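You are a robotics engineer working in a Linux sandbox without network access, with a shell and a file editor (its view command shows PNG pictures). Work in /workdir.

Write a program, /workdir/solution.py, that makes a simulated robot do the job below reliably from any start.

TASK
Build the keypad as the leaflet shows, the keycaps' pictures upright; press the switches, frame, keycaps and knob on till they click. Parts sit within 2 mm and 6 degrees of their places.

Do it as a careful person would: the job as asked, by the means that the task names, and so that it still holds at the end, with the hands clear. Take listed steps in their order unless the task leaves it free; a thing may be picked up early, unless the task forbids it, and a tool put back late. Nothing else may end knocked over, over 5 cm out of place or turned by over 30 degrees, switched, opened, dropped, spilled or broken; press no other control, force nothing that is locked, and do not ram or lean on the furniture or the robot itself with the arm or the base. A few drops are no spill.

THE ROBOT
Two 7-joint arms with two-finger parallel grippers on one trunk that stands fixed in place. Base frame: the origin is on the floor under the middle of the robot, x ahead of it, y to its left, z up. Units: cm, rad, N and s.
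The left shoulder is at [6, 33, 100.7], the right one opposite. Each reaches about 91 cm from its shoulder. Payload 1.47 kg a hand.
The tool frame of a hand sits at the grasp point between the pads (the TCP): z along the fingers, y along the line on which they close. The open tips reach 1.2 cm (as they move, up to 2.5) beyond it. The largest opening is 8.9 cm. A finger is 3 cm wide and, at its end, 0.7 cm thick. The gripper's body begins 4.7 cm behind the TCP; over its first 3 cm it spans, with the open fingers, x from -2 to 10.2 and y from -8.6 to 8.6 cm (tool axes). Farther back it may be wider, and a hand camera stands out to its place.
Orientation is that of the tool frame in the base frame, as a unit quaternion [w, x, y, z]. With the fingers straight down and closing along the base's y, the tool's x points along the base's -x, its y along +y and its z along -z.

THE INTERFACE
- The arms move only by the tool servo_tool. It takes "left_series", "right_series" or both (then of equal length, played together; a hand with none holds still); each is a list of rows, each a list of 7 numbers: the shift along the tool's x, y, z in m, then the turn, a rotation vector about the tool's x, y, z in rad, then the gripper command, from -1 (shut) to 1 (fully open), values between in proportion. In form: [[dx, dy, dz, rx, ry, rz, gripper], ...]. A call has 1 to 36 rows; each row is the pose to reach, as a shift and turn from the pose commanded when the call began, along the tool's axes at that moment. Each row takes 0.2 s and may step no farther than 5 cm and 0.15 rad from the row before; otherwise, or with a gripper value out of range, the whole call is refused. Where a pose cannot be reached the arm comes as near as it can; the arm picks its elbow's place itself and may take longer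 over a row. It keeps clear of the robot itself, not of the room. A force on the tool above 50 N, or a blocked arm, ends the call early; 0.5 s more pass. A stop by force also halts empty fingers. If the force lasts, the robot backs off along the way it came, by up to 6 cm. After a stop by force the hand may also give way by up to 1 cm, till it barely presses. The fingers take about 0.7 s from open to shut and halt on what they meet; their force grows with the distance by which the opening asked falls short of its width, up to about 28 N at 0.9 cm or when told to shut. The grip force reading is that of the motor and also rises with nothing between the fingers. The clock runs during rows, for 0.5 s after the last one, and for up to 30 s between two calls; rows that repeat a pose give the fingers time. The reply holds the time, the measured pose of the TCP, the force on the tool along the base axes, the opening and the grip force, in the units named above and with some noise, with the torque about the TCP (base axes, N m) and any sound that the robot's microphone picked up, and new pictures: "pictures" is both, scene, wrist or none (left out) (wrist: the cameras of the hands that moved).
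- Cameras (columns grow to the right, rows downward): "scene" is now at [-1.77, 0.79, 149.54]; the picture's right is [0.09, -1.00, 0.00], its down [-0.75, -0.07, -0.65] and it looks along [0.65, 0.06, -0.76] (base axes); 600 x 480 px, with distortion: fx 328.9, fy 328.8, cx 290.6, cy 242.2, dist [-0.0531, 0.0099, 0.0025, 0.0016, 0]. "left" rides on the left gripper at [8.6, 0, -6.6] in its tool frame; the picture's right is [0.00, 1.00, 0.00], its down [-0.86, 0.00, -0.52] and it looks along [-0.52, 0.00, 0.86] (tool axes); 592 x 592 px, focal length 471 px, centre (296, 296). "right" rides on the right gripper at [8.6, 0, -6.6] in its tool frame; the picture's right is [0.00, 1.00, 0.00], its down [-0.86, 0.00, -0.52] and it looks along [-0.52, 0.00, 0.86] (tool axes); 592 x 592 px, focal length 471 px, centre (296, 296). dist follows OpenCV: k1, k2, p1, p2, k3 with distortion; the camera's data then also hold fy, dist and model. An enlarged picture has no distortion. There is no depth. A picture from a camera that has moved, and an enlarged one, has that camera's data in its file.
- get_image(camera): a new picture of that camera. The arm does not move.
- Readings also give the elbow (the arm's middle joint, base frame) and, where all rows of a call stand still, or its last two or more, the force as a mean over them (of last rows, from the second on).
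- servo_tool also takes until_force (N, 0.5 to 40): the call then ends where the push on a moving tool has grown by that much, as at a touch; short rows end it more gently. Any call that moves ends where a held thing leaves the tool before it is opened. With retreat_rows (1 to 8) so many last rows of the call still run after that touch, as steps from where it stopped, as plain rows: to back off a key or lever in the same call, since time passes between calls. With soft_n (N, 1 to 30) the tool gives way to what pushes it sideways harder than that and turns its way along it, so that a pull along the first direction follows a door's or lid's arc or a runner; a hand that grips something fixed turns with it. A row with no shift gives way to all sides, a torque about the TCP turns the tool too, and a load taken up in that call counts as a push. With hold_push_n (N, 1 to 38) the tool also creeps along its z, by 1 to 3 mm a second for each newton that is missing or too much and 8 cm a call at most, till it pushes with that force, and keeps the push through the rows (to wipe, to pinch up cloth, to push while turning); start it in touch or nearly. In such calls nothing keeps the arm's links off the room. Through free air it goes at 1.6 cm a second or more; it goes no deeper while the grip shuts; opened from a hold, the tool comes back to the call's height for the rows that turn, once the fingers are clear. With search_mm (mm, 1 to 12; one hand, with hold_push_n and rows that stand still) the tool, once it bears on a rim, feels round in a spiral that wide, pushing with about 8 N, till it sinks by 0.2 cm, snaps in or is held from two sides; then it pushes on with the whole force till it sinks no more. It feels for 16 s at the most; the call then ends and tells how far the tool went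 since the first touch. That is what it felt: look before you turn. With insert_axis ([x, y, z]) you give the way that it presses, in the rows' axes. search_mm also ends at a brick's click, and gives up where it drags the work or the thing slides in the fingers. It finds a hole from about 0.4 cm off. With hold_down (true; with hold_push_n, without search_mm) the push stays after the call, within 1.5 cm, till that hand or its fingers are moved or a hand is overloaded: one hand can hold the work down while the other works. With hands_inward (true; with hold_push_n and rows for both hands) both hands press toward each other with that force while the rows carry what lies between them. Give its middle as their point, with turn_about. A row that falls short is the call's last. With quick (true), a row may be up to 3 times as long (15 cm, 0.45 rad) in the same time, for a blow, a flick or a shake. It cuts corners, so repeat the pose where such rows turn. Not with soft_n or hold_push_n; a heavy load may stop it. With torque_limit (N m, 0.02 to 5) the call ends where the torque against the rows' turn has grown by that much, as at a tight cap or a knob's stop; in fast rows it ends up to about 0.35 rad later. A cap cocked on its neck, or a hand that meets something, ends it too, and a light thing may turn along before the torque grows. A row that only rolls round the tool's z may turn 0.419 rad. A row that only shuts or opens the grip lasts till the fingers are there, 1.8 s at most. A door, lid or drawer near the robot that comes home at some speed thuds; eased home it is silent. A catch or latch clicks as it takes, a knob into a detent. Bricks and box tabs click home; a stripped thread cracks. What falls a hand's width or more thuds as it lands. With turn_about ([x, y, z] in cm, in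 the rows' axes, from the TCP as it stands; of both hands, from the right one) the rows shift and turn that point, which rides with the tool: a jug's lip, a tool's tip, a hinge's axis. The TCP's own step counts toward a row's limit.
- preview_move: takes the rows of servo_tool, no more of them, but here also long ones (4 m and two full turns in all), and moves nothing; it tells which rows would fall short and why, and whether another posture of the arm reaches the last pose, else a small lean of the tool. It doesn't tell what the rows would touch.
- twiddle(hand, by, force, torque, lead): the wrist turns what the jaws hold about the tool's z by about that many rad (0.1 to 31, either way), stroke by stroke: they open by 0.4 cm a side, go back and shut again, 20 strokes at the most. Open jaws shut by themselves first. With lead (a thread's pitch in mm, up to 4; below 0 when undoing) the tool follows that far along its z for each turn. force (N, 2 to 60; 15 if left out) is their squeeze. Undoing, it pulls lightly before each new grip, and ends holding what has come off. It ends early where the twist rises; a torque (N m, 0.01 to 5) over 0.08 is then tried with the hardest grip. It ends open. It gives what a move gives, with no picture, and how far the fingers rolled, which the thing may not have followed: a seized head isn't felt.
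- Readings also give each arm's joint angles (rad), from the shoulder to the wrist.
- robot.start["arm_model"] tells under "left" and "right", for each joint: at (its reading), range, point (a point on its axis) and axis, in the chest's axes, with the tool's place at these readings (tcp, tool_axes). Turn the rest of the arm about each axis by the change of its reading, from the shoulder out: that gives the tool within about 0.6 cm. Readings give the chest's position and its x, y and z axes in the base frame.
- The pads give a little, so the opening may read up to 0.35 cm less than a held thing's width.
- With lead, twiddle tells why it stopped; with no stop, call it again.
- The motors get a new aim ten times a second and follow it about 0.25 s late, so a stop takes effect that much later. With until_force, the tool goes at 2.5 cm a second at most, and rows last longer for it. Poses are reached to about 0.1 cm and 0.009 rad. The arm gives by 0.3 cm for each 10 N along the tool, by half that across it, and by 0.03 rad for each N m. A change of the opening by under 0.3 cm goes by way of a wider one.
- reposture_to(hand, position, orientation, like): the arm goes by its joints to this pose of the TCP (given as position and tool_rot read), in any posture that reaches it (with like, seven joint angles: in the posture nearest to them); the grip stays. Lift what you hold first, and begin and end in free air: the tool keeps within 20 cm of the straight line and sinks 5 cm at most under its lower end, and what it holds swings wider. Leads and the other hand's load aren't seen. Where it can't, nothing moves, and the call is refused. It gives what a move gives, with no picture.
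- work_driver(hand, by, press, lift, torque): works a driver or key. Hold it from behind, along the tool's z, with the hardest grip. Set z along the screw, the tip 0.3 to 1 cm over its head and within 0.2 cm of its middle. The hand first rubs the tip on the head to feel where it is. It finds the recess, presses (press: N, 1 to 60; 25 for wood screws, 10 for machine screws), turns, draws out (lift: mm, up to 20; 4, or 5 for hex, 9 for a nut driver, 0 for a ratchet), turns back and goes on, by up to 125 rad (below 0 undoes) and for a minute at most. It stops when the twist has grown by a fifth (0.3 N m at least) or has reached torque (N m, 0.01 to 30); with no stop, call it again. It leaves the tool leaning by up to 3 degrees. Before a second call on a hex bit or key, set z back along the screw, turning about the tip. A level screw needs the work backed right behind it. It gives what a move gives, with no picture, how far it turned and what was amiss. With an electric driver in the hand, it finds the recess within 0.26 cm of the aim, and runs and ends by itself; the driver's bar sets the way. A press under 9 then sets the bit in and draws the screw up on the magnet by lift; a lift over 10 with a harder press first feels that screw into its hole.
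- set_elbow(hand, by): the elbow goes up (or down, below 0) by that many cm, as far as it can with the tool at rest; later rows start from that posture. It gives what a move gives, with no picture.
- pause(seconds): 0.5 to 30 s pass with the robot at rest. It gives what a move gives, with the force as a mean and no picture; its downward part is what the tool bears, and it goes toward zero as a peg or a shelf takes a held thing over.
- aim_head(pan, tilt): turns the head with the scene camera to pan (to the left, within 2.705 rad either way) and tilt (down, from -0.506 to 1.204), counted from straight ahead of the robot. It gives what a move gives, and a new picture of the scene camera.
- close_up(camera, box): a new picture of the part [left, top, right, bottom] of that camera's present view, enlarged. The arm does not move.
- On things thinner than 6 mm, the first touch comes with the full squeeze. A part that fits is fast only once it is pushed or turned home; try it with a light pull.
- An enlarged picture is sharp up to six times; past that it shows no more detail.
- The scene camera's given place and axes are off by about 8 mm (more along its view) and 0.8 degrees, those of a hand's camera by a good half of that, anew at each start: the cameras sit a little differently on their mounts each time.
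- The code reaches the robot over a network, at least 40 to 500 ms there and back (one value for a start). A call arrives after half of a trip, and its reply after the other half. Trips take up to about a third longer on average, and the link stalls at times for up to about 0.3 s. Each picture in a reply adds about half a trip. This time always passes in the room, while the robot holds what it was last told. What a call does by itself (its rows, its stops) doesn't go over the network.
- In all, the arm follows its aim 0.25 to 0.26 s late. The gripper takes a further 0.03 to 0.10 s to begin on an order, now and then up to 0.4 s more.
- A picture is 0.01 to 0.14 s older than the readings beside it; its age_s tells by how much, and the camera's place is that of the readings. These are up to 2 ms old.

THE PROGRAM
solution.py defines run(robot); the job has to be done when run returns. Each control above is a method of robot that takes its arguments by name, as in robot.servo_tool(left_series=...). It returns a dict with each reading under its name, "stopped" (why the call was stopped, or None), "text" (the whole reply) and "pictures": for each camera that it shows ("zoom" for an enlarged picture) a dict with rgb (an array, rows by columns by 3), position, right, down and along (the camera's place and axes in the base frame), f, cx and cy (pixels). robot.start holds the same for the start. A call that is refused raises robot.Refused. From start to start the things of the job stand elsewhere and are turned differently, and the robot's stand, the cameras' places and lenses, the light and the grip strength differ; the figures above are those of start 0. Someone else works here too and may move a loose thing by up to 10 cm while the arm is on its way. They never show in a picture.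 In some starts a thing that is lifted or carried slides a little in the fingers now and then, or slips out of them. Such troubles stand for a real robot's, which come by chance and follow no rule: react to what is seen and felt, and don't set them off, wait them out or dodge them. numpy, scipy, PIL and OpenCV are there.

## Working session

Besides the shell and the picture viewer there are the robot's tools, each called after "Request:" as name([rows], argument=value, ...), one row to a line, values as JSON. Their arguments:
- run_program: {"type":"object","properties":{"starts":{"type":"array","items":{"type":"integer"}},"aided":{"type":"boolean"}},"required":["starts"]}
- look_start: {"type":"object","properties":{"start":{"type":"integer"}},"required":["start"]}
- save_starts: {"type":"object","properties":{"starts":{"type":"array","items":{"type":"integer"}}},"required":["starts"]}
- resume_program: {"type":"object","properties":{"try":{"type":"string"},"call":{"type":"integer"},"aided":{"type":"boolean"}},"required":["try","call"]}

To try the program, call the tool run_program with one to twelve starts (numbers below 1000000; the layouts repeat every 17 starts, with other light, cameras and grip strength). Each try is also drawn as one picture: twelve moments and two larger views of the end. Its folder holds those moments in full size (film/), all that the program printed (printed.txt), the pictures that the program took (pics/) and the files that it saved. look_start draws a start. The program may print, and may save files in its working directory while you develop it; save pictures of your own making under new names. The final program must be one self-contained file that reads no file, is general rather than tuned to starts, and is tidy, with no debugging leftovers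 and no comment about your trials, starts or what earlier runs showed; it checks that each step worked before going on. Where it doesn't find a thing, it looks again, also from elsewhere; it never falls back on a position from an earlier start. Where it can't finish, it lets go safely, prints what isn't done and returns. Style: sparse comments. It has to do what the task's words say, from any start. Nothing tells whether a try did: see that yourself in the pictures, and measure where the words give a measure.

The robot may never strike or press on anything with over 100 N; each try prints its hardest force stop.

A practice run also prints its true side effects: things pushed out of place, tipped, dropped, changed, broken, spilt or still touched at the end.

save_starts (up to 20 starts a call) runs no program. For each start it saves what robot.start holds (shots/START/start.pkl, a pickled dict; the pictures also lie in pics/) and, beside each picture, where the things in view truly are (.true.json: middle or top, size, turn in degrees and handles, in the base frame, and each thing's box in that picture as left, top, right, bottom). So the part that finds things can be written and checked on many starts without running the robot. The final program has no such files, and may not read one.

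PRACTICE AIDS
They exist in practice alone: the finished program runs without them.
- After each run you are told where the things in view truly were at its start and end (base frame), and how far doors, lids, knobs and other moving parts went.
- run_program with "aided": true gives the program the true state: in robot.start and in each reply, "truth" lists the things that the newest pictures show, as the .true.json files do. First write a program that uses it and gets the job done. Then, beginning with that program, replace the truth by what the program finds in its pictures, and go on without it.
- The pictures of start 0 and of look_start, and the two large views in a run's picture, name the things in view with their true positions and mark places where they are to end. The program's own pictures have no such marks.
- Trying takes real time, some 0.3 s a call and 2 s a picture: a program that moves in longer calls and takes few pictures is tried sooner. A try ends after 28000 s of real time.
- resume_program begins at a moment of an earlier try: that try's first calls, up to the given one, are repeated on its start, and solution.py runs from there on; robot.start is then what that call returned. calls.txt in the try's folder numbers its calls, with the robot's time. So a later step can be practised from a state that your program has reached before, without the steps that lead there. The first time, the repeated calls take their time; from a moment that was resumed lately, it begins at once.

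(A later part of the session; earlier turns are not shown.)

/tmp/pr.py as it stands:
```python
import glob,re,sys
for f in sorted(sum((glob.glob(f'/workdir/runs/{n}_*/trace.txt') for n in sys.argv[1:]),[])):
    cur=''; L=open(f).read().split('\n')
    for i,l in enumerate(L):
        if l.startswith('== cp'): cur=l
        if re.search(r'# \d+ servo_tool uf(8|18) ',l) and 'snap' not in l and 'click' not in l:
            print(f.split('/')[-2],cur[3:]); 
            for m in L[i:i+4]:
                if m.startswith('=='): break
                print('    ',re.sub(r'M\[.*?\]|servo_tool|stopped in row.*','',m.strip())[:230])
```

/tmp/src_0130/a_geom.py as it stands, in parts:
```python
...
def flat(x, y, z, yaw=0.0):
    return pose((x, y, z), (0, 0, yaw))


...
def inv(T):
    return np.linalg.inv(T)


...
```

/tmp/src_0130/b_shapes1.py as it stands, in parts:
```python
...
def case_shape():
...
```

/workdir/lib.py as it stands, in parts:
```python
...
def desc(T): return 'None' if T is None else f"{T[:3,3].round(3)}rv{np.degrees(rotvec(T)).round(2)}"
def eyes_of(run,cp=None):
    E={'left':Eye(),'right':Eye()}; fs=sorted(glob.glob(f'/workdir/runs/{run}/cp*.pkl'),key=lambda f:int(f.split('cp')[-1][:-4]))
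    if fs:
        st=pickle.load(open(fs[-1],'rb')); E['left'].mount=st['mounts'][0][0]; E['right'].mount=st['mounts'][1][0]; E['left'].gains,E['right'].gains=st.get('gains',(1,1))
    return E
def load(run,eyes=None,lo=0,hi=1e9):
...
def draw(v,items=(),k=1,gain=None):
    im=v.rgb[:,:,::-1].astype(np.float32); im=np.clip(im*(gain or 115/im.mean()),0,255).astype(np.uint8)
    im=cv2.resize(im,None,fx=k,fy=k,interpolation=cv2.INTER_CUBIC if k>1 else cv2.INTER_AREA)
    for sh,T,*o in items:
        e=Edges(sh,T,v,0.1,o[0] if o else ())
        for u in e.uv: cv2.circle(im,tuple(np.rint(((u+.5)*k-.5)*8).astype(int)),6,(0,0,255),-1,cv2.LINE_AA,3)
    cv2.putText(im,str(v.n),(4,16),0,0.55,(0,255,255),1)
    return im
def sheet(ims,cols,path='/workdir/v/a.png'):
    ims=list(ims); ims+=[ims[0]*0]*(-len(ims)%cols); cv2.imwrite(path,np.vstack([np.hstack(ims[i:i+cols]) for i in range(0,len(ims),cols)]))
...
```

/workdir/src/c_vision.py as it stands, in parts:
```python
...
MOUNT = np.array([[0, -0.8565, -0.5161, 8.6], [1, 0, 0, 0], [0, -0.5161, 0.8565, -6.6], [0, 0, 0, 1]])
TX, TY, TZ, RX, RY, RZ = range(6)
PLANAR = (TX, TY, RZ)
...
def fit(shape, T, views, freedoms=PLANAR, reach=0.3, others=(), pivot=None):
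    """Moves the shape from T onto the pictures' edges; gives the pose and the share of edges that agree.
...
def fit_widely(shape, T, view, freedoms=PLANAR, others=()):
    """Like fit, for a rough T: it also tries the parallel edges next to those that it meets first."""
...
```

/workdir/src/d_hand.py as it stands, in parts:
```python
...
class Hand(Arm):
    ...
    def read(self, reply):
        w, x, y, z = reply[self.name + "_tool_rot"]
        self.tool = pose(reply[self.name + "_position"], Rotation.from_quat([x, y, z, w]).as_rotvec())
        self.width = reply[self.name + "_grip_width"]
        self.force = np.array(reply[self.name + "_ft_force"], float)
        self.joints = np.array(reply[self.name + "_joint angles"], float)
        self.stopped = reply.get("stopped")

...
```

Request:
run_program(starts=[307,450,456,495,478,473,483,445,470,519,515,488], aided=false)

```text
start 307: the program ran to its end; ended at 1540 s after 726 calls; force stops 0; side effects: none; picture: runs/039_start307/film.png
truly, at the start (base frame, cm): keypad case middle [70.0, -6.0, 72.9], turned -90.0 degrees; damping pad middle [57.4, 18.1, 73.9], turned -88.0 degrees; circuit board middle [64.4, 18.3, 74.9], turned -88.0 degrees; brass plate middle [71.9, 18.5, 73.9], turned -88.0 degrees; key switch middle [75.6, -22.5, 72.8], turned 84.0 degrees; keycap middle [69.5, -18.6, 72.6], turned -81.0 degrees; key switch middle [52.2, -24.0, 72.8], turned -151.0 degrees; keycap middle [78.7, -7.6, 72.6], turned -5.0 degrees; key switch middle [72.0, -33.7, 72.8], turned 66.0 degrees; keycap middle [64.3, -1.2, 72.6], turned 79.0 degrees; key switch middle [52.1, -9.9, 72.8], turned -57.0 degrees; keycap middle [56.5, -8.4, 72.6], turned -51.0 degrees; key switch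 middle [63.3, -33.8, 72.8], turned 120.0 degrees; keycap middle [59.5, -4.6, 72.6], turned 95.0 degrees; top frame middle [80.7, 18.7, 74.2], turned -88.0 degrees; volume knob middle [81.0, 1.6, 72.9], turned 109.0 degrees
truly, at the end (base frame, cm): keypad case middle [55.7, 2.8, 72.9], turned -104.0 degrees; circuit board middle [55.7, 2.8, 73.9], turned -104.0 degrees; brass plate middle [55.7, 2.8, 73.6], turned -104.0 degrees; key switch middle [55.6, 2.2, 74.0], turned 77.0 degrees; keycap middle [56.9, 7.8, 75.0], turned -104.0 degrees; key switch middle [56.9, 7.8, 74.0], turned -104.0 degrees; keycap middle [56.5, 5.9, 75.0], turned -104.0 degrees; key switch middle [55.1, 0.4, 74.0], turned 76.0 degrees; keycap middle [56.0, 4.1, 75.0], turned -104.0 degrees; key switch middle [56.0, 4.1, 74.0], turned -13.0 degrees; keycap middle [55.6, 2.2, 75.0], turned -104.0 degrees; key switch middle [56.5, 5.9, 74.0], turned 166.0 degrees; keycap middle [55.1, 0.4, 75.0], turned -104.0 degrees; top frame middle [55.7, 2.8, 73.9], turned -104.0 degrees; volume knob middle [54.5, -2.1, 74.8], turned 95.0 degrees; parts rest middle [69.4, 18.4, 72.9], turned -88.0 degrees
the frame is not gripped as it should be
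the left hand did not get through (stopped in row 1 (left hand): the held thing left the tool; the commanded pose is now the measured one)
The keypad is built.
calls 726 cpu 147

start 450: the program ran to its end; ended at 1255 s after 661 calls; force stops 0; side effects: none; picture: runs/039_start450/film.png
truly, at the start (base frame, cm): keypad case middle [58.8, 7.8, 72.9], turned 87.0 degrees; damping pad middle [56.1, 24.4, 73.9], turned -81.0 degrees; circuit board middle [63.0, 25.4, 74.9], turned -81.0 degrees; brass plate middle [70.4, 26.6, 73.9], turned -81.0 degrees; key switch middle [81.6, 4.4, 72.8], turned -108.0 degrees; keycap middle [74.8, -22.4, 72.6], turned 155.0 degrees; key switch middle [65.3, -13.8, 72.8], turned 125.0 degrees; keycap middle [80.5, 12.9, 72.6], turned -128.0 degrees; key switch middle [82.8, -14.0, 72.8], turned 79.0 degrees; keycap middle [62.8, -21.4, 72.6], turned 89.0 degrees; key switch middle [68.7, 1.6, 72.8], turned -98.0 degrees; keycap middle [64.3, -7.4, 72.6], turned 140.0 degrees; key switch middle [64.7, -30.8, 72.8], turned 20.0 degrees; keycap middle [59.6, -11.1, 72.6], turned -14.0 degrees; top frame middle [79.1, 27.9, 74.2], turned -81.0 degrees; volume knob middle [56.8, -4.0, 72.9], turned 68.0 degrees
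truly, at the end (base frame, cm): keypad case middle [59.6, 3.3, 72.9], turned -67.0 degrees; circuit board middle [59.7, 3.4, 73.9], turned -67.0 degrees; brass plate middle [59.7, 3.4, 73.6], turned -67.0 degrees; key switch middle [59.9, 2.8, 74.0], turned -158.0 degrees; keycap middle [57.7, 8.1, 75.0], turned -67.0 degrees; key switch middle [60.6, 1.1, 74.0], turned 113.0 degrees; keycap middle [58.4, 6.3, 75.0], turned -68.0 degrees; key switch middle [58.4, 6.3, 74.0], turned 114.0 degrees; keycap middle [59.2, 4.6, 75.0], turned -67.0 degrees; key switch middle [57.7, 8.1, 74.0], turned 23.0 degrees; keycap middle [59.9, 2.8, 75.0], turned -67.0 degrees; key switch middle [59.2, 4.6, 74.0], turned 24.0 degrees; keycap middle [60.6, 1.1, 75.0], turned -68.0 degrees; top frame middle [59.6, 3.3, 73.9], turned -68.0 degrees; volume knob middle [61.6, -1.3, 74.8], turned 151.0 degrees; parts rest middle [67.9, 26.2, 72.9], turned -81.0 degrees
The keypad is built.
calls 661 cpu 135

start 456: the program ran to its end; ended at 1218 s after 580 calls; force stops 0; side effects: none; picture: runs/039_start456/film.png
truly, at the start (base frame, cm): keypad case middle [57.2, 8.1, 72.9], turned 30.0 degrees; damping pad middle [57.1, 30.7, 73.9], turned -107.0 degrees; circuit board middle [63.8, 28.6, 74.9], turned -107.0 degrees; brass plate middle [70.9, 26.3, 73.9], turned -107.0 degrees; key switch middle [60.0, -13.4, 72.8], turned 131.0 degrees; keycap middle [84.3, 6.7, 72.6], turned -117.0 degrees; key switch middle [70.2, 3.4, 72.8], turned 0.0 degrees; keycap middle [77.5, -28.4, 72.6], turned -130.0 degrees; key switch middle [80.0, -4.3, 72.8], turned -156.0 degrees; keycap middle [73.2, -15.3, 72.6], turned -147.0 degrees; key switch middle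 [59.1, -7.1, 72.8], turned -78.0 degrees; keycap middle [64.2, -1.7, 72.6], turned 24.0 degrees; key switch middle [57.6, -22.5, 72.8], turned -118.0 degrees; keycap middle [70.7, -21.7, 72.6], turned -114.0 degrees; top frame middle [79.3, 23.7, 74.2], turned -107.0 degrees; volume knob middle [52.9, -2.1, 72.9], turned -127.0 degrees
truly, at the end (base frame, cm): keypad case middle [57.2, 6.8, 72.9], turned -58.0 degrees; circuit board middle [57.3, 6.8, 73.9], turned -58.0 degrees; brass plate middle [57.3, 6.8, 73.6], turned -58.0 degrees; key switch middle [56.6, 7.9, 74.0], turned 122.0 degrees; keycap middle [54.6, 11.1, 75.0], turned -58.0 degrees; key switch middle [54.6, 11.1, 74.0], turned 121.0 degrees; keycap middle [55.6, 9.5, 75.0], turned -58.0 degrees; key switch middle [57.6, 6.3, 74.0], turned -148.0 degrees; keycap middle [56.6, 7.9, 75.0], turned -58.0 degrees; key switch middle [58.6, 4.7, 74.0], turned -57.0 degrees; keycap middle [57.6, 6.3, 75.0], turned -59.0 degrees; key switch middle [55.6, 9.5, 74.0], turned -57.0 degrees; keycap middle [58.6, 4.7, 75.0], turned -58.0 degrees; top frame middle [57.2, 6.8, 73.9], turned -58.0 degrees; volume knob middle [60.0, 2.6, 74.8], turned -125.0 degrees; parts rest middle [68.6, 27.1, 72.9], turned -107.0 degrees
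The keypad is built.
calls 580 cpu 135

start 495: the program ran to its end; ended at 1403 s after 637 calls; force stops 0; side effects: none; picture: runs/039_start495/film.png
truly, at the start (base frame, cm): keypad case middle [57.4, 12.5, 72.9], turned 177.0 degrees; damping pad middle [53.9, 24.3, 73.9], turned -90.0 degrees; circuit board middle [60.9, 24.4, 74.9], turned -90.0 degrees; brass plate middle [68.4, 24.4, 73.9], turned -90.0 degrees; key switch middle [76.0, -12.2, 72.8], turned 53.0 degrees; keycap middle [62.1, -7.3, 72.6], turned -102.0 degrees; key switch middle [73.7, -23.8, 72.8], turned 1.0 degrees; keycap middle [68.8, 0.9, 72.6], turned -8.0 degrees; key switch middle [68.3, 8.0, 72.8], turned 81.0 degrees; keycap middle [78.0, -5.9, 72.6], turned -4.0 degrees; key switch middle [52.0, 1.4, 72.8], turned -107.0 degrees; keycap middle [68.5, -8.8, 72.6], turned 46.0 degrees; key switch middle [52.5, -15.1, 72.8], turned -80.0 degrees; keycap middle [58.8, 2.4, 72.6], turned 144.0 degrees; top frame middle [77.2, 24.5, 74.2], turned -90.0 degrees; volume knob middle [59.0, -11.7, 72.9], turned -144.0 degrees
truly, at the end (base frame, cm): keypad case middle [58.4, 4.8, 72.9], turned -64.0 degrees; circuit board middle [58.4, 4.8, 73.9], turned -64.0 degrees; brass plate middle [58.4, 4.8, 73.6], turned -64.0 degrees; key switch middle [58.7, 4.2, 74.0], turned 116.0 degrees; keycap middle [56.2, 9.4, 75.0], turned -64.0 degrees; key switch middle [59.5, 2.5, 74.0], turned 26.0 degrees; keycap middle [57.0, 7.7, 75.0], turned -64.0 degrees; key switch middle [57.0, 7.7, 74.0], turned 115.0 degrees; keycap middle [57.9, 5.9, 75.0], turned -64.0 degrees; key switch middle [56.2, 9.4, 74.0], turned -64.0 degrees; keycap middle [58.7,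 4.2, 75.0], turned -64.0 degrees; key switch middle [57.8, 5.9, 74.0], turned -64.0 degrees; keycap middle [59.5, 2.5, 75.0], turned -65.0 degrees; top frame middle [58.4, 4.8, 73.9], turned -64.0 degrees; volume knob middle [60.7, 0.3, 74.8], turned -148.0 degrees; parts rest middle [65.9, 24.4, 72.9], turned -90.0 degrees
the microphone is not where it was
The keypad is built.
calls 637 cpu 129

start 478: the program ran to its end; ended at 1338 s after 612 calls; force stops 0; side effects: none; picture: runs/039_start478/film.png
truly, at the start (base frame, cm): keypad case middle [57.4, 12.5, 72.9], turned 177.0 degrees; damping pad middle [53.9, 24.3, 73.9], turned -90.0 degrees; circuit board middle [60.9, 24.4, 74.9], turned -90.0 degrees; brass plate middle [68.4, 24.4, 73.9], turned -90.0 degrees; key switch middle [76.0, -12.2, 72.8], turned 53.0 degrees; keycap middle [62.1, -7.3, 72.6], turned -102.0 degrees; key switch middle [73.7, -23.8, 72.8], turned 1.0 degrees; keycap middle [68.8, 0.9, 72.6], turned -8.0 degrees; key switch middle [68.3, 8.0, 72.8], turned 81.0 degrees; keycap middle [78.0, -5.9, 72.6], turned -4.0 degrees; key switch middle [52.0, 1.4, 72.8], turned -107.0 degrees; keycap middle [68.5, -8.8, 72.6], turned 46.0 degrees; key switch middle [52.5, -15.1, 72.8], turned -80.0 degrees; keycap middle [58.8, 2.4, 72.6], turned 144.0 degrees; top frame middle [77.2, 24.5, 74.2], turned -90.0 degrees; volume knob middle [59.0, -11.7, 72.9], turned -144.0 degrees
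truly, at the end (base frame, cm): keypad case middle [57.8, 3.4, 72.9], turned -73.0 degrees; circuit board middle [57.8, 3.4, 73.9], turned -73.0 degrees; brass plate middle [57.8, 3.5, 73.6], turned -73.0 degrees; key switch middle [58.0, 2.9, 74.0], turned 108.0 degrees; keycap middle [56.3, 8.4, 75.0], turned -73.0 degrees; key switch middle [57.4, 4.7, 74.0], turned 17.0 degrees; keycap middle [56.9, 6.6, 75.0], turned -74.0 degrees; key switch middle [58.5, 1.1, 74.0], turned 107.0 degrees; keycap middle [57.4, 4.7, 75.0], turned -73.0 degrees; key switch middle [56.3, 8.4, 74.1], turned -74.0 degrees; keycap middle [58.0, 2.9, 75.0], turned -73.0 degrees; key switch middle [56.9, 6.6, 74.0], turned -75.0 degrees; keycap middle [58.5, 1.1, 75.0], turned -73.0 degrees; top frame middle [57.8, 3.4, 73.9], turned -73.0 degrees; volume knob middle [59.3, -1.4, 74.8], turned -127.0 degrees; parts rest middle [65.9, 24.4, 72.9], turned -90.0 degrees
The keypad is built.
calls 612 cpu 116

start 473: the program ran to its end; ended at 1425 s after 614 calls; force stops 0; side effects: none; picture: runs/039_start473/film.png
truly, at the start (base frame, cm): keypad case middle [57.2, 8.1, 72.9], turned 30.0 degrees; damping pad middle [57.1, 30.7, 73.9], turned -107.0 degrees; circuit board middle [63.8, 28.6, 74.9], turned -107.0 degrees; brass plate middle [70.9, 26.3, 73.9], turned -107.0 degrees; key switch middle [60.0, -13.4, 72.8], turned 131.0 degrees; keycap middle [84.3, 6.7, 72.6], turned -117.0 degrees; key switch middle [70.2, 3.4, 72.8], turned 0.0 degrees; keycap middle [77.5, -28.4, 72.6], turned -130.0 degrees; key switch middle [80.0, -4.3, 72.8], turned -156.0 degrees; keycap middle [73.2, -15.3, 72.6], turned -147.0 degrees; key switch middle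 [59.1, -7.1, 72.8], turned -78.0 degrees; keycap middle [64.2, -1.7, 72.6], turned 24.0 degrees; key switch middle [57.6, -22.5, 72.8], turned -118.0 degrees; keycap middle [70.7, -21.7, 72.6], turned -114.0 degrees; top frame middle [79.3, 23.7, 74.2], turned -107.0 degrees; volume knob middle [52.9, -2.1, 72.9], turned -127.0 degrees
truly, at the end (base frame, cm): keypad case middle [56.0, 7.2, 72.9], turned -67.0 degrees; circuit board middle [56.0, 7.2, 73.9], turned -67.0 degrees; brass plate middle [56.0, 7.3, 73.6], turned -67.0 degrees; key switch middle [54.7, 10.2, 74.0], turned 114.0 degrees; keycap middle [54.0, 11.9, 75.0], turned -66.0 degrees; key switch middle [54.0, 12.0, 74.0], turned 114.0 degrees; keycap middle [54.7, 10.2, 75.0], turned -67.0 degrees; key switch middle [56.3, 6.7, 74.0], turned -157.0 degrees; keycap middle [55.5, 8.5, 75.0], turned -67.0 degrees; key switch middle [57.0, 5.0, 74.0], turned -68.0 degrees; keycap middle [56.3, 6.7, 75.0], turned -67.0 degrees; key switch middle [55.5, 8.5, 74.0], turned -65.0 degrees; keycap middle [57.0, 5.0, 75.0], turned -68.0 degrees; top frame middle [56.0, 7.2, 73.9], turned -67.0 degrees; volume knob middle [58.0, 2.6, 74.8], turned -135.0 degrees; parts rest middle [68.6, 27.1, 72.9], turned -107.0 degrees
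The keypad is built.
calls 614 cpu 216

start 483: the program ran to its end; ended at 1459 s after 775 calls; force stops 0; side effects: none; picture: runs/039_start483/film.png
truly, at the start (base frame, cm): keypad case middle [63.3, 1.7, 72.9], turned -172.0 degrees; damping pad middle [54.5, 28.9, 73.9], turned -98.0 degrees; circuit board middle [61.4, 27.9, 74.9], turned -98.0 degrees; brass plate middle [68.9, 27.0, 73.9], turned -98.0 degrees; key switch middle [58.4, -14.7, 72.8], turned 117.0 degrees; keycap middle [65.0, -18.1, 72.6], turned -42.0 degrees; key switch middle [54.8, -27.1, 72.8], turned 25.0 degrees; keycap middle [51.5, -19.4, 72.6], turned 48.0 degrees; key switch middle [80.4, -5.1, 72.8], turned -18.0 degrees; keycap middle [59.8, -5.6, 72.6], turned 134.0 degrees; key switch middle [67.7, -13.7, 72.8], turned -91.0 degrees; keycap middle [62.4, -31.7, 72.6], turned -136.0 degrees; key switch middle [59.3, -19.4, 72.8], turned -51.0 degrees; keycap middle [78.4, 13.0, 72.6], turned -156.0 degrees; top frame middle [77.6, 25.8, 74.2], turned -98.0 degrees; volume knob middle [61.0, 8.8, 72.9], turned 91.0 degrees
truly, at the end (base frame, cm): keypad case middle [53.7, -0.9, 72.9], turned -99.0 degrees; circuit board middle [53.7, -0.9, 73.9], turned -99.0 degrees; brass plate middle [53.7, -0.9, 73.6], turned -99.0 degrees; key switch middle [54.5, 4.2, 74.0], turned 172.0 degrees; keycap middle [54.5, 4.2, 75.0], turned -100.0 degrees; key switch middle [54.2, 2.3, 74.0], turned 82.0 degrees; keycap middle [54.2, 2.3, 75.0], turned -99.0 degrees; key switch middle [53.3, -3.4, 74.0], turned -9.0 degrees; keycap middle [53.9, 0.4, 75.0], turned -99.0 degrees; key switch middle [53.6, -1.5, 74.0], turned -99.0 degrees; keycap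 middle [53.6, -1.5, 75.0], turned -99.0 degrees; key switch middle [53.9, 0.4, 74.0], turned -99.0 degrees; keycap middle [53.3, -3.4, 75.0], turned -99.0 degrees; top frame middle [53.7, -0.9, 73.9], turned -99.0 degrees; volume knob middle [52.9, -5.9, 74.8], turned 82.0 degrees; parts rest middle [66.4, 27.3, 72.9], turned -98.0 degrees
the case is not seen well enough to set the camera by it
the case is not seen well enough to set the camera by it
the switch is not where it was
the right hand did not get through (stopped in row 11 (right hand): the held thing left the tool; the commanded pose is now the measured one)
The keypad is built.
calls 775 cpu 248

start 445: the program ran to its end; ended at 1551 s after 690 calls; force stops 0; side effects: none; picture: runs/039_start445/film.png
truly, at the start (base frame, cm): keypad case middle [55.9, -43.1, 72.9], turned -135.0 degrees; damping pad middle [58.9, -18.3, 73.9], turned -127.0 degrees; circuit board middle [64.5, -22.4, 74.9], turned -127.0 degrees; brass plate middle [70.5, -26.9, 73.9], turned -127.0 degrees; key switch middle [37.3, -48.1, 72.8], turned 138.0 degrees; keycap middle [35.5, -64.9, 72.6], turned -123.0 degrees; key switch middle [50.0, -34.2, 72.8], turned 85.0 degrees; keycap middle [25.0, -57.5, 72.6], turned 143.0 degrees; key switch middle [50.5, -24.0, 72.8], turned -166.0 degrees; keycap middle [37.7, -55.1, 72.6], turned 14.0 degrees; key switch middle [40.4, -50.2, 72.8], turned -107.0 degrees; keycap middle [29.4, -51.1, 72.6], turned 165.0 degrees; key switch middle [44.0, -60.6, 72.8], turned -15.0 degrees; keycap middle [62.5, -50.4, 72.6], turned 90.0 degrees; top frame middle [77.6, -32.2, 74.2], turned -127.0 degrees; volume knob middle [44.8, -43.3, 72.9], turned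 -138.0 degrees
truly, at the end (base frame, cm): keypad case middle [54.4, -37.5, 72.9], turned -108.0 degrees; damping pad middle [54.5, -37.5, 72.6], turned -108.0 degrees; circuit board middle [54.4, -37.4, 73.9], turned -108.0 degrees; brass plate middle [54.4, -37.4, 73.6], turned -108.0 degrees; key switch middle [53.7, -39.8, 74.0], turned 72.0 degrees; keycap middle [56.0, -32.6, 75.0], turned -108.0 degrees; keycap middle [55.4, -34.4, 75.0], turned -108.0 degrees; keycap middle [54.8, -36.2, 75.0], turned -108.0 degrees; key switch middle [54.2, -38.0, 74.0], turned 162.0 degrees; keycap middle [54.2, -38.0, 75.0], turned -107.0 degrees; keycap middle [53.7, -39.8, 75.0], turned -109.0 degrees; top frame middle [54.4, -37.5, 73.9], turned -108.0 degrees; volume knob middle [52.9, -42.2, 74.8], turned -125.0 degrees; parts rest middle [68.5, -25.4, 72.9], turned -127.0 degrees
the switch has slid in the fingers
the switch has slid in the fingers
the right hand did not get through (stopped in row 6 (right hand): the held thing left the tool; the commanded pose is now the measured one)
The keypad is built.
calls 690 cpu 160

start 470: the program ran to its end; ended at 1292 s after 641 calls; force stops 0; side effects: none; picture: runs/039_start470/film.png
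truly, at the start (base frame, cm): keypad case middle [64.9, 0.9, 72.9], turned 88.0 degrees; damping pad middle [55.9, 29.5, 73.9], turned -114.0 degrees; circuit board middle [62.3, 26.7, 74.9], turned -114.0 degrees; brass plate middle [69.2, 23.6, 73.9], turned -114.0 degrees; key switch middle [82.5, 2.1, 72.8], turned -15.0 degrees; keycap middle [64.2, -22.4, 72.6], turned -156.0 degrees; key switch middle [54.7, -8.7, 72.8], turned 124.0 degrees; keycap middle [71.3, -21.4, 72.6], turned 8.0 degrees; key switch middle [57.7, -25.0, 72.8], turned 81.0 degrees; keycap middle [75.0, -29.5, 72.6], turned -21.0 degrees; key switch middle [75.8, -13.6, 72.8], turned -106.0 degrees; keycap middle [56.4, -15.2, 72.6], turned 125.0 degrees; key switch middle [56.8, 3.9, 72.8], turned 91.0 degrees; keycap middle [76.7, -21.3, 72.6], turned -20.0 degrees; top frame middle [77.3, 20.1, 74.2], turned -114.0 degrees; volume knob middle [49.7, 4.1, 72.9], turned -112.0 degrees
truly, at the end (base frame, cm): keypad case middle [56.8, 4.0, 72.9], turned -82.0 degrees; circuit board middle [56.9, 4.0, 73.9], turned -82.0 degrees; brass plate middle [56.9, 4.0, 73.6], turned -82.0 degrees; key switch middle [56.9, 3.4, 74.0], turned 8.0 degrees; keycap middle [56.2, 9.1, 75.0], turned -83.0 degrees; key switch middle [56.2, 9.1, 74.0], turned 98.0 degrees; keycap middle [56.4, 7.2, 75.0], turned -83.0 degrees; key switch middle [56.4, 7.2, 74.0], turned 97.0 degrees; key switch middle [56.7, 5.3, 74.0], turned -83.0 degrees; keycap middle [57.0, 3.4, 75.0], turned -83.0 degrees; key switch middle [57.2, 1.5, 74.0], turned 96.0 degrees; keycap middle [57.2, 1.5, 75.0], turned -82.0 degrees; top frame middle [56.8, 4.0, 73.9], turned -82.0 degrees; volume knob middle [57.6, -1.0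, 74.8], turned 166.0 degrees; parts rest middle [66.9, 24.6, 72.9], turned -114.0 degrees
the screen has slid in the fingers
The keypad is built.
calls 641 cpu 133

start 519: the program ran to its end; ended at 1090 s after 605 calls; force stops 0; side effects: none; picture: runs/039_start519/film.png
truly, at the start (base frame, cm): keypad case middle [70.0, 4.0, 72.9], turned -90.0 degrees; damping pad middle [55.3, 23.8, 73.9], turned -76.0 degrees; circuit board middle [62.1, 25.5, 74.9], turned -76.0 degrees; brass plate middle [69.3, 27.4, 73.9], turned -76.0 degrees; key switch middle [61.5, -15.5, 72.8], turned -71.0 degrees; keycap middle [50.3, 7.9, 72.6], turned 60.0 degrees; key switch middle [77.3, -11.5, 72.8], turned -154.0 degrees; keycap middle [58.4, 8.8, 72.6], turned -74.0 degrees; key switch middle [60.2, -2.7, 72.8], turned -21.0 degrees; keycap middle [62.0, -31.1, 72.6], turned -26.0 degrees; key switch middle [60.5, -10.0, 72.8], turned -107.0 degrees; keycap middle [68.0, -35.4, 72.6], turned 171.0 degrees; key switch middle [68.2, -21.6, 72.8], turned -103.0 degrees; keycap middle [57.6, -25.4, 72.6], turned -159.0 degrees; top frame middle [77.9, 29.6, 74.2], turned -76.0 degrees; volume knob middle [83.3, -24.5, 72.9], turned 174.0 degrees
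truly, at the end (base frame, cm): keypad case middle [54.0, -3.3, 72.9], turned -85.0 degrees; circuit board middle [54.0, -3.4, 73.9], turned -85.0 degrees; brass plate middle [54.0, -3.3, 73.6], turned -85.0 degrees; key switch middle [54.2, -5.8, 74.0], turned -87.0 degrees; keycap middle [53.5, 1.8, 75.0], turned -85.0 degrees; key switch middle [54.0, -3.9, 74.0], turned -174.0 degrees; keycap middle [53.7, -0.1, 75.0], turned -85.0 degrees; key switch middle [53.5, 1.8, 74.0], turned -85.0 degrees; keycap middle [53.9, -2.0, 75.0], turned -86.0 degrees; key switch middle [53.7, -0.1, 74.0], turned -175.0 degrees; keycap middle [54.0, -3.9, 75.0], turned -85.0 degrees; key switch middle [53.9, -2.0, 74.0], turned -86.0 degrees; keycap middle [54.2, -5.8, 75.0], turned -85.0 degrees; top frame middle [54.0, -3.3, 73.9], turned -85.0 degrees; volume knob middle [54.5, -8.4, 74.8], turned -152.0 degrees; parts rest middle [66.9, 26.8, 72.9], turned -76.0 degrees
The keypad is built.
calls 605 cpu 141

start 515: the program ran to its end; ended at 1483 s after 754 calls; force stops 0; side effects: none; picture: runs/039_start515/film.png
truly, at the start (base frame, cm): keypad case middle [70.0, 4.0, 72.9], turned -90.0 degrees; damping pad middle [57.7, 26.1, 73.9], turned -95.0 degrees; circuit board middle [64.6, 25.5, 74.9], turned -95.0 degrees; brass plate middle [72.1, 24.9, 73.9], turned -95.0 degrees; key switch middle [55.2, 14.5, 72.8], turned 50.0 degrees; keycap middle [67.9, -18.0, 72.6], turned -59.0 degrees; key switch middle [63.6, 0.6, 72.8], turned -155.0 degrees; keycap middle [81.0, -3.5, 72.6], turned -82.0 degrees; key switch middle [59.4, 14.6, 72.8], turned -6.0 degrees; keycap middle [57.3, -0.9, 72.6], turned 94.0 degrees; key switch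 middle [54.5, 3.2, 72.8], turned -57.0 degrees; keycap middle [82.4, -21.5, 72.6], turned 54.0 degrees; key switch middle [65.1, -23.7, 72.8], turned -28.0 degrees; keycap middle [81.8, 11.5, 72.6], turned 144.0 degrees; top frame middle [80.9, 24.2, 74.2], turned -95.0 degrees; volume knob middle [56.9, -18.0, 72.9], turned -128.0 degrees
truly, at the end (base frame, cm): keypad case middle [57.1, 2.0, 72.9], turned -96.0 degrees; circuit board middle [57.2, 2.0, 73.9], turned -96.0 degrees; brass plate middle [57.2, 2.0, 73.6], turned -96.0 degrees; keycap middle [57.7, 7.0, 75.0], turned -96.0 degrees; keycap middle [57.5, 5.1, 75.0], turned -96.0 degrees; key switch middle [56.9, -0.6, 74.0], turned -6.0 degrees; keycap middle [57.3, 3.2, 75.0], turned -96.0 degrees; keycap middle [57.1, 1.3, 75.0], turned -95.0 degrees; keycap middle [56.9, -0.6, 75.0], turned -96.0 degrees; top frame middle [57.1, 2.0, 73.9], turned -96.0 degrees; volume knob middle [56.7, -3.0, 74.8], turned -105.0 degrees; parts rest middle [69.6, 25.1, 72.9], turned -95.0 degrees
the left hand did not get through (stopped in row 11 (left hand): the held thing left the tool; the commanded pose is now the measured one)
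the left hand did not get through (stopped in row 1 (left hand): the held thing left the tool; the commanded pose is now the measured one)
the left hand did not arrive (stopped in row 3 (left hand): the held thing left the tool; the commanded pose is now the measured one)
The keypad is built.
calls 754 cpu 197

start 488: the program ran to its end; ended at 1378 s after 626 calls; force stops 0; side effects: none; picture: runs/039_start488/film.png
truly, at the start (base frame, cm): keypad case middle [70.0, -1.0, 72.9], turned -90.0 degrees; damping pad middle [57.9, 24.3, 73.9], turned -90.0 degrees; circuit board middle [64.9, 24.3, 74.9], turned -90.0 degrees; brass plate middle [72.4, 24.4, 73.9], turned -90.0 degrees; key switch middle [75.6, 3.4, 73.0], turned -64.0 degrees; keycap middle [58.4, -9.8, 72.6], turned -92.0 degrees; key switch middle [70.8, -13.9, 72.8], turned -144.0 degrees; keycap middle [68.8, -23.1, 72.6], turned -50.0 degrees; key switch middle [72.7, -27.3, 72.8], turned 98.0 degrees; keycap middle [62.3, -4.9, 72.6], turned -105.0 degrees; key switch middle [66.3, -14.3, 72.8], turned -55.0 degrees; keycap middle [57.7, -18.5, 72.6], turned 55.0 degrees; key switch middle [83.0, -9.4, 72.8], turned 4.0 degrees; keycap middle [69.4, -32.9, 72.6], turned 8.0 degrees; top frame middle [81.2, 24.4, 74.2], turned -90.0 degrees; volume knob middle [53.2, -23.3, 72.9], turned -155.0 degrees
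truly, at the end (base frame, cm): keypad case middle [56.6, 2.5, 72.9], turned -98.0 degrees; circuit board middle [56.6, 2.5, 73.9], turned -98.0 degrees; brass plate middle [56.7, 2.5, 73.6], turned -98.0 degrees; key switch middle [56.3, 0.0, 74.0], turned -99.0 degrees; keycap middle [57.4, 7.6, 75.0], turned -98.0 degrees; key switch middle [56.6, 1.9, 74.0], turned -98.0 degrees; keycap middle [57.1, 5.7, 75.0], turned -98.0 degrees; key switch middle [57.4, 7.6, 74.0], turned 81.0 degrees; keycap middle [56.8, 3.8, 75.0], turned -98.0 degrees; key switch middle [57.1, 5.7, 74.0], turned -9.0 degrees; keycap middle [56.6, 1.9, 75.0], turned -98.0 degrees; key switch middle [56.8, 3.8, 74.0], turned -9.0 degrees; keycap middle [56.3, 0.0, 75.0], turned -98.0 degrees; top frame middle [56.6, 2.5, 73.9], turned -98.0 degrees; volume knob middle [56.0, -2.5, 74.8], turned -133.0 degrees; parts rest middle [69.9, 24.4, 72.9], turned -90.0 degrees
the switch has moved
The keypad is built.
calls 626 cpu 140
```

```bash
cd /workdir; export OMP_NUM_THREADS=1; grep -n -m14 -E "find .* case|set_camera|mount|== cp" runs/039_start483/trace.txt | cut -c1-170; sed -n '/install frame/,/install microphone/p' runs/039_start307/trace.txt | grep -v "32 ->" | cut -c1-170 | head -50; grep -B3 -A1 "slid\|fit sight.* 0\.[0-4]" runs/039_start445/trace.txt | cut -c1-150 | head -40; python3 /tmp/pr.py 039
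```

```text
3:    find 23 case [67.21 -4.12 72.  ] 32 -> ([63.83  1.21 72.  ]rv[0.  0.  8.6],0.765)
4:    find 23 case [ 66.36 -14.32  72.  ] 32 -> ([63.36  0.9  72.  ]rv[0.  0.  8.6],0.831)
5:  set_camera 42 TROUBLE the case is not seen well enough to set the camera by it
6:    find 59 case [65.11  0.37 72.  ] 32 -> ([63.29  0.57 72.  ]rv[0.  0.  3.5],0.663)
7:    find 59 case [64.96 -9.74 72.  ] 32 -> ([62.96  0.97 72.  ]rv[0.  0.  3.9],0.873)
8:  set_camera 78 TROUBLE the case is not seen well enough to set the camera by it
9:    find 95 case [60.57  9.44 72.  ] 32 -> ([63.89  1.48 72.  ]rv[0.  0.  8.5],0.842)
10:  set_camera 114 -> .
45:mount [ 0.46 -0.41 -0.53]rv[-0.2  0.1  0.2]
62:== cp 142 t 336.2 choose_site case
63:  set_camera 164 -> .
64:== cp 164 t 366.9 place_case case
71:== cp 185 t 416.1 install pad
85:== cp 226 t 482.5 install board
== cp 355 t 765.8 install frame
    refit 365 -> ([80.71 18.75 73.8 ]rv[  0.    0.  -88.4],0.928)
  confirm 365 frame [80.63 18.75 73.8 ]rv[  0.    0.  -88.3] -> None
    settle 367 -> True
      # 368 servo_tool stopped in row 4 (left hand): the held thing left the tool; the commanded pose is now the measured one
  take 371 TROUBLE the frame is not gripped as it should be
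== cp 374 t 808.8 g frame
    perch 395 -> ([81.23 18.76 73.8 ]rv[ 0.   0.  91.7],0.954)
  study 395 frame [81.21 18.74 73.8 ] -> None
  locate 395 frame -> None
== cp 395 t 862.0 install frame
    refit 399 -> ([81.25 18.75 73.8 ]rv[  0.    0.  -88.4],0.911)
  confirm 399 frame [81.23 18.76 73.8 ]rv[  0.    0.  -88.3] -> None
    settle 404 -> True
  take 405 frame 0.600 L [81.23 18.76 73.8 ]rv[  0.    0.  -88.3] G(w1.45,l0.30) -> None
  lower 410 [64.62 18.13 76.55]rv[-119.6  116.2  -17.6] -> 0.019
== cp 413 t 906.5 install frame
    refit 418 -> ([67.32 18.24 73.8 ]rv[  0.    0.  -88.4],0.857)
  confirm 418 frame [67.33 18.22 73.8 ]rv[  0.    0.  -88.3] -> None
    settle 421 -> True
  take 422 frame 0.007 L [67.33 18.22 73.8 ]rv[  0.    0.  -88.3] G(w5.39,l0.00) -> None
    fit sight [ 0.02  0.   -0.04]rv[ 0.  -0.1  0. ] 0.88
    fit sight [0. 0. 0.]rv[-0. -0.  0.] 0.88
    fit see_keypad [-0.02  0.    0.  ]rv[0.  0.  0.1] 0.79
    settle 430 -> True
  line_up 430 -> ([55.64  2.82 75.96]rv[-142.  -110.5   -0.2],.)
      # 431 servo_tool uf8 z3.92 F[-0.3, 0.8, -0.4] M[-0.01, -0.05, -0.02] w5.41 / heard: snap
    truth
== cp 434 t 951.6 install microphone
  confirm 102 pad [ 58.97 -18.35  73.8 ]rv[  -0.   -0. -127.] -> None
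    settle 105 -> True
  take 106 pad 1.036 R [ 58.97 -18.35  73.8 ]rv[  -0.   -0. -127.] G(w2.54,l0.00) -> None
    fit sight [-0.04  0.    0.03]rv[ 0.  -0.1 -0. ] 0.24
    fit sight [0.01 0.   0.  ]rv[ 0. -0. -0.] 0.83
--
  confirm 142 board [ 64.57 -22.57  73.8 ]rv[  -0.    -0.  -126.6] -> None
    settle 144 -> True
  take 145 board 2.618 R [ 64.57 -22.57  73.8 ]rv[  -0.    -0.  -126.6] G(w1.21,l0.00) -> None
    fit sight [ 0.03 -0.   -0.06]rv[-0.  -0.3  0. ] 0.34
    fit sight [ 0. -0. -0.]rv[-0. -0. -0.] 0.95
--
  confirm 179 plate [ 70.48 -27.    73.8 ]rv[  -0.    -0.  -126.6] -> None
    settle 182 -> True
  take 183 plate 0.525 R [ 70.48 -27.    73.8 ]rv[  -0.    -0.  -126.6] G(w3.61,l0.00) -> None
    fit sight [ 0.04  0.02 -0.08]rv[-0.  -0.3  0. ] 0.82
    fit sight [-0.    0.01  0.  ]rv[ 0.  -0.   0.1] 0.81
    fit see_keypad [-0.    0.02  0.  ]rv[0.  0.  0.1] 0.91
--
  confirm 255 switch [ 50.  -34.2  72. ]rv[  0.    0.  174.9] -> None
    settle 257 -> True
  take 258 switch 0.265 R [ 50.  -34.2  72. ]rv[  0.    0.  174.9] G(w1.56,l0.00) -> None
    fit sight [-0.02  0.02  0.  ]rv[ 0.  -0.  -0.9] 0.93
    fit see_keypad [ 0.07 -0.02  0.  ]rv[0.  0.  0.1] 0.66
    fit sight [ 0.01 -0.    0.  ]rv[0. 0. 0.] 0.92
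    settle 264 -> True
--
  confirm 273 switch [ 50.52 -23.97  72.  ]rv[  0.    0.  -76.1] -> None
    settle 277 -> True
  take 278 switch 0.065 R [ 50.52 -23.97  72.  ]rv[  0.    0.  -76.1] G(w1.56,l0.00) -> None
    fit sight [ 0.13  0.02 -0.  ]rv[ 0.  -0.  -0.1] 0.94
  lower 289 [ 50.65 -24.71  75.13]rv[111.3 141.4   0. ] -> -0.014
--
  confirm 297 switch [ 50.48 -24.01  72.  ]rv[  0.    0.  -76.4] -> None
    settle 299 -> True
  take 300 switch 0.064 R [ 50.48 -24.01  72.  ]rv[  0.    0.  -76.4] G(w1.56,l0.00) -> None
    fit sight [ 0.02 -0.02  0.  ]rv[-0.  -0.   0.2] 0.93
    fit see_keypad [ 0.   -0.03  0.  ]rv[ 0.   0.  -0.1] 0.81
--
      # 324 servo_tool ELBOW [25.83, -32.05, 122.57]
039_start445 cp 656 t 1470.5 install knob
     # 676  uf8 z6.34 F[0.1, -0.5, 3.0]  w2.03
     # 677  ufNone z5.29 F[0.1, 0.4, 2.0]  w2.03 / the right tool went since the first touch: [-0.14, 0.07, -1.0] / heard: snap / 
     truth
     fit see_keypad [-0.06  0.03  0.  ]rv[ 0.   0.  -0.1] 0.65
039_start450 cp 457 t 874.8 install frame
     # 475  uf8 z4.07 F[-0.7, -0.4, -0.2]  w5.43
     # 482  uf30 z5.23 F[0.7, 0.9, 0.9]  w3.19
     # 483  uf30 z4.82 F[-1.6, 2.0, 3.5]  w3.19 / heard: snap
     feel 483 0 0 2.340 30 3.200 -> 0.013
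039_start483 cp 565 t 1092.0 install frame
     # 584  uf8 z4.17 F[-1.1, -0.6, 0.4]  w5.41
     # 585  ufNone z3.87 F[-1.1, 0.2, 0.4]  w5.41 / the left tool went since the first touch: [-0.14, 0.03, -0.28] / heard: snap / 
     truth
039_start515 cp 499 t 1006.4 install frame
     # 517  uf8 z4.02 F[-0.4, -0.8, 1.4]  w5.43
     # 523  uf30 z5.19 F[0.0, -0.4, -0.8]  w3.2
     # 524  uf30 z4.83 F[-6.4, 4.5, 25.8]  w3.46 / heard: snap
     feel 524 0 0 2.340 30 3.200 -> 0.023
039_start519 cp 569 t 1019.5 install knob
     # 591  uf8 z6.46 F[0.2, 0.5, 1.1]  w2.08
     # 592  ufNone z5.41 F[-0.4, 0.3, 1.8]  w2.08 / the right tool went since the first touch: [-0.09, -0.08, -1.02] / heard: snap / 
     truth
     fit see_keypad [-0.01  0.08  0.  ]rv[ 0.  0. -0.] 0.63
```

```bash
cd /workdir; export OMP_NUM_THREADS=1; cat > /tmp/k1.py <<'E'
exec(open('/workdir/lib.py').read())
run='039_start483'; E=eyes_of(run); good=E['right'].mount.copy(); V=load(run,E,lo=24,hi=115); sh=case_shape(); print(list(V))
true=flat(63.3,1.7,72,np.radians(8))
for lo,hi,T in ((24,42,flat(63.36,0.9,72,np.radians(8.6))),(60,78,flat(62.96,0.97,72,np.radians(3.9)))):
    vs=[v for k,v in V.items() if lo<=k<=hi]; E['right'].mount=good
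    print('true',[round(fit(sh,true,[v],PLANAR,0.2)[1],2) for v in vs])
    E['right'].mount=MOUNT
    for v in vs:
        S,a=fit_widely(sh,T,v,(TX,TY,TZ,RZ)); print('  ',v.n,desc(inv(true)@S),round(a,2))
vs=[v for k,v in V.items() if 24<=k<=42]; E['right'].mount=MOUNT
sheet([draw(v,[(sh,flat(63.36,0.9,72,np.radians(8.6)))],k=.7) for v in vs],3)
E
python3 /tmp/k1.py
```

```text
[26, 30, 33, 36, 39, 42, 44, 47, 49, 51, 53, 55, 57, 59, 62, 66, 69, 72, 75, 78, 80, 83, 85, 87, 89, 91, 93, 95, 98, 102, 105, 108, 111, 114]
true [0.92, 0.9, 0.87, 0.88, 0.81, 0.86]
   26 [ 0.642 -0.407 -0.287]rv[0.  0.  0.5] 0.92
   30 [-0.084 -0.78  -0.271]rv[0.   0.   0.58] 0.9
   33 [-0.695 -0.374 -0.262]rv[0.   0.   0.57] 0.86
   36 [-0.877 -0.207 -0.624]rv[0.  0.  0.5] 0.54
   39 [ 0.61  -0.313  0.551]rv[0.   0.   0.55] 0.6
   42 [ 0.405 -0.645  0.513]rv[0.  0.  0.6] 0.77
true [0.92, 0.89, 0.86, 0.87, 0.82, 0.88]
   62 [ 0.621 -0.518 -0.272]rv[ 0.    0.   -0.73] 0.53
   66 [-0.106 -0.952 -0.308]rv[ 0.    0.   -1.03] 0.49
   69 [-0.703 -0.044 -0.233]rv[ 0.    0.   -2.27] 0.38
   72 [-0.687  0.144 -0.188]rv[ 0.    0.   -2.07] 0.39
   75 [-0.11   0.425 -0.298]rv[ 0.    0.   -2.58] 0.35
   78 [ 0.598  0.061 -0.258]rv[ 0.    0.   -3.13] 0.38
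```

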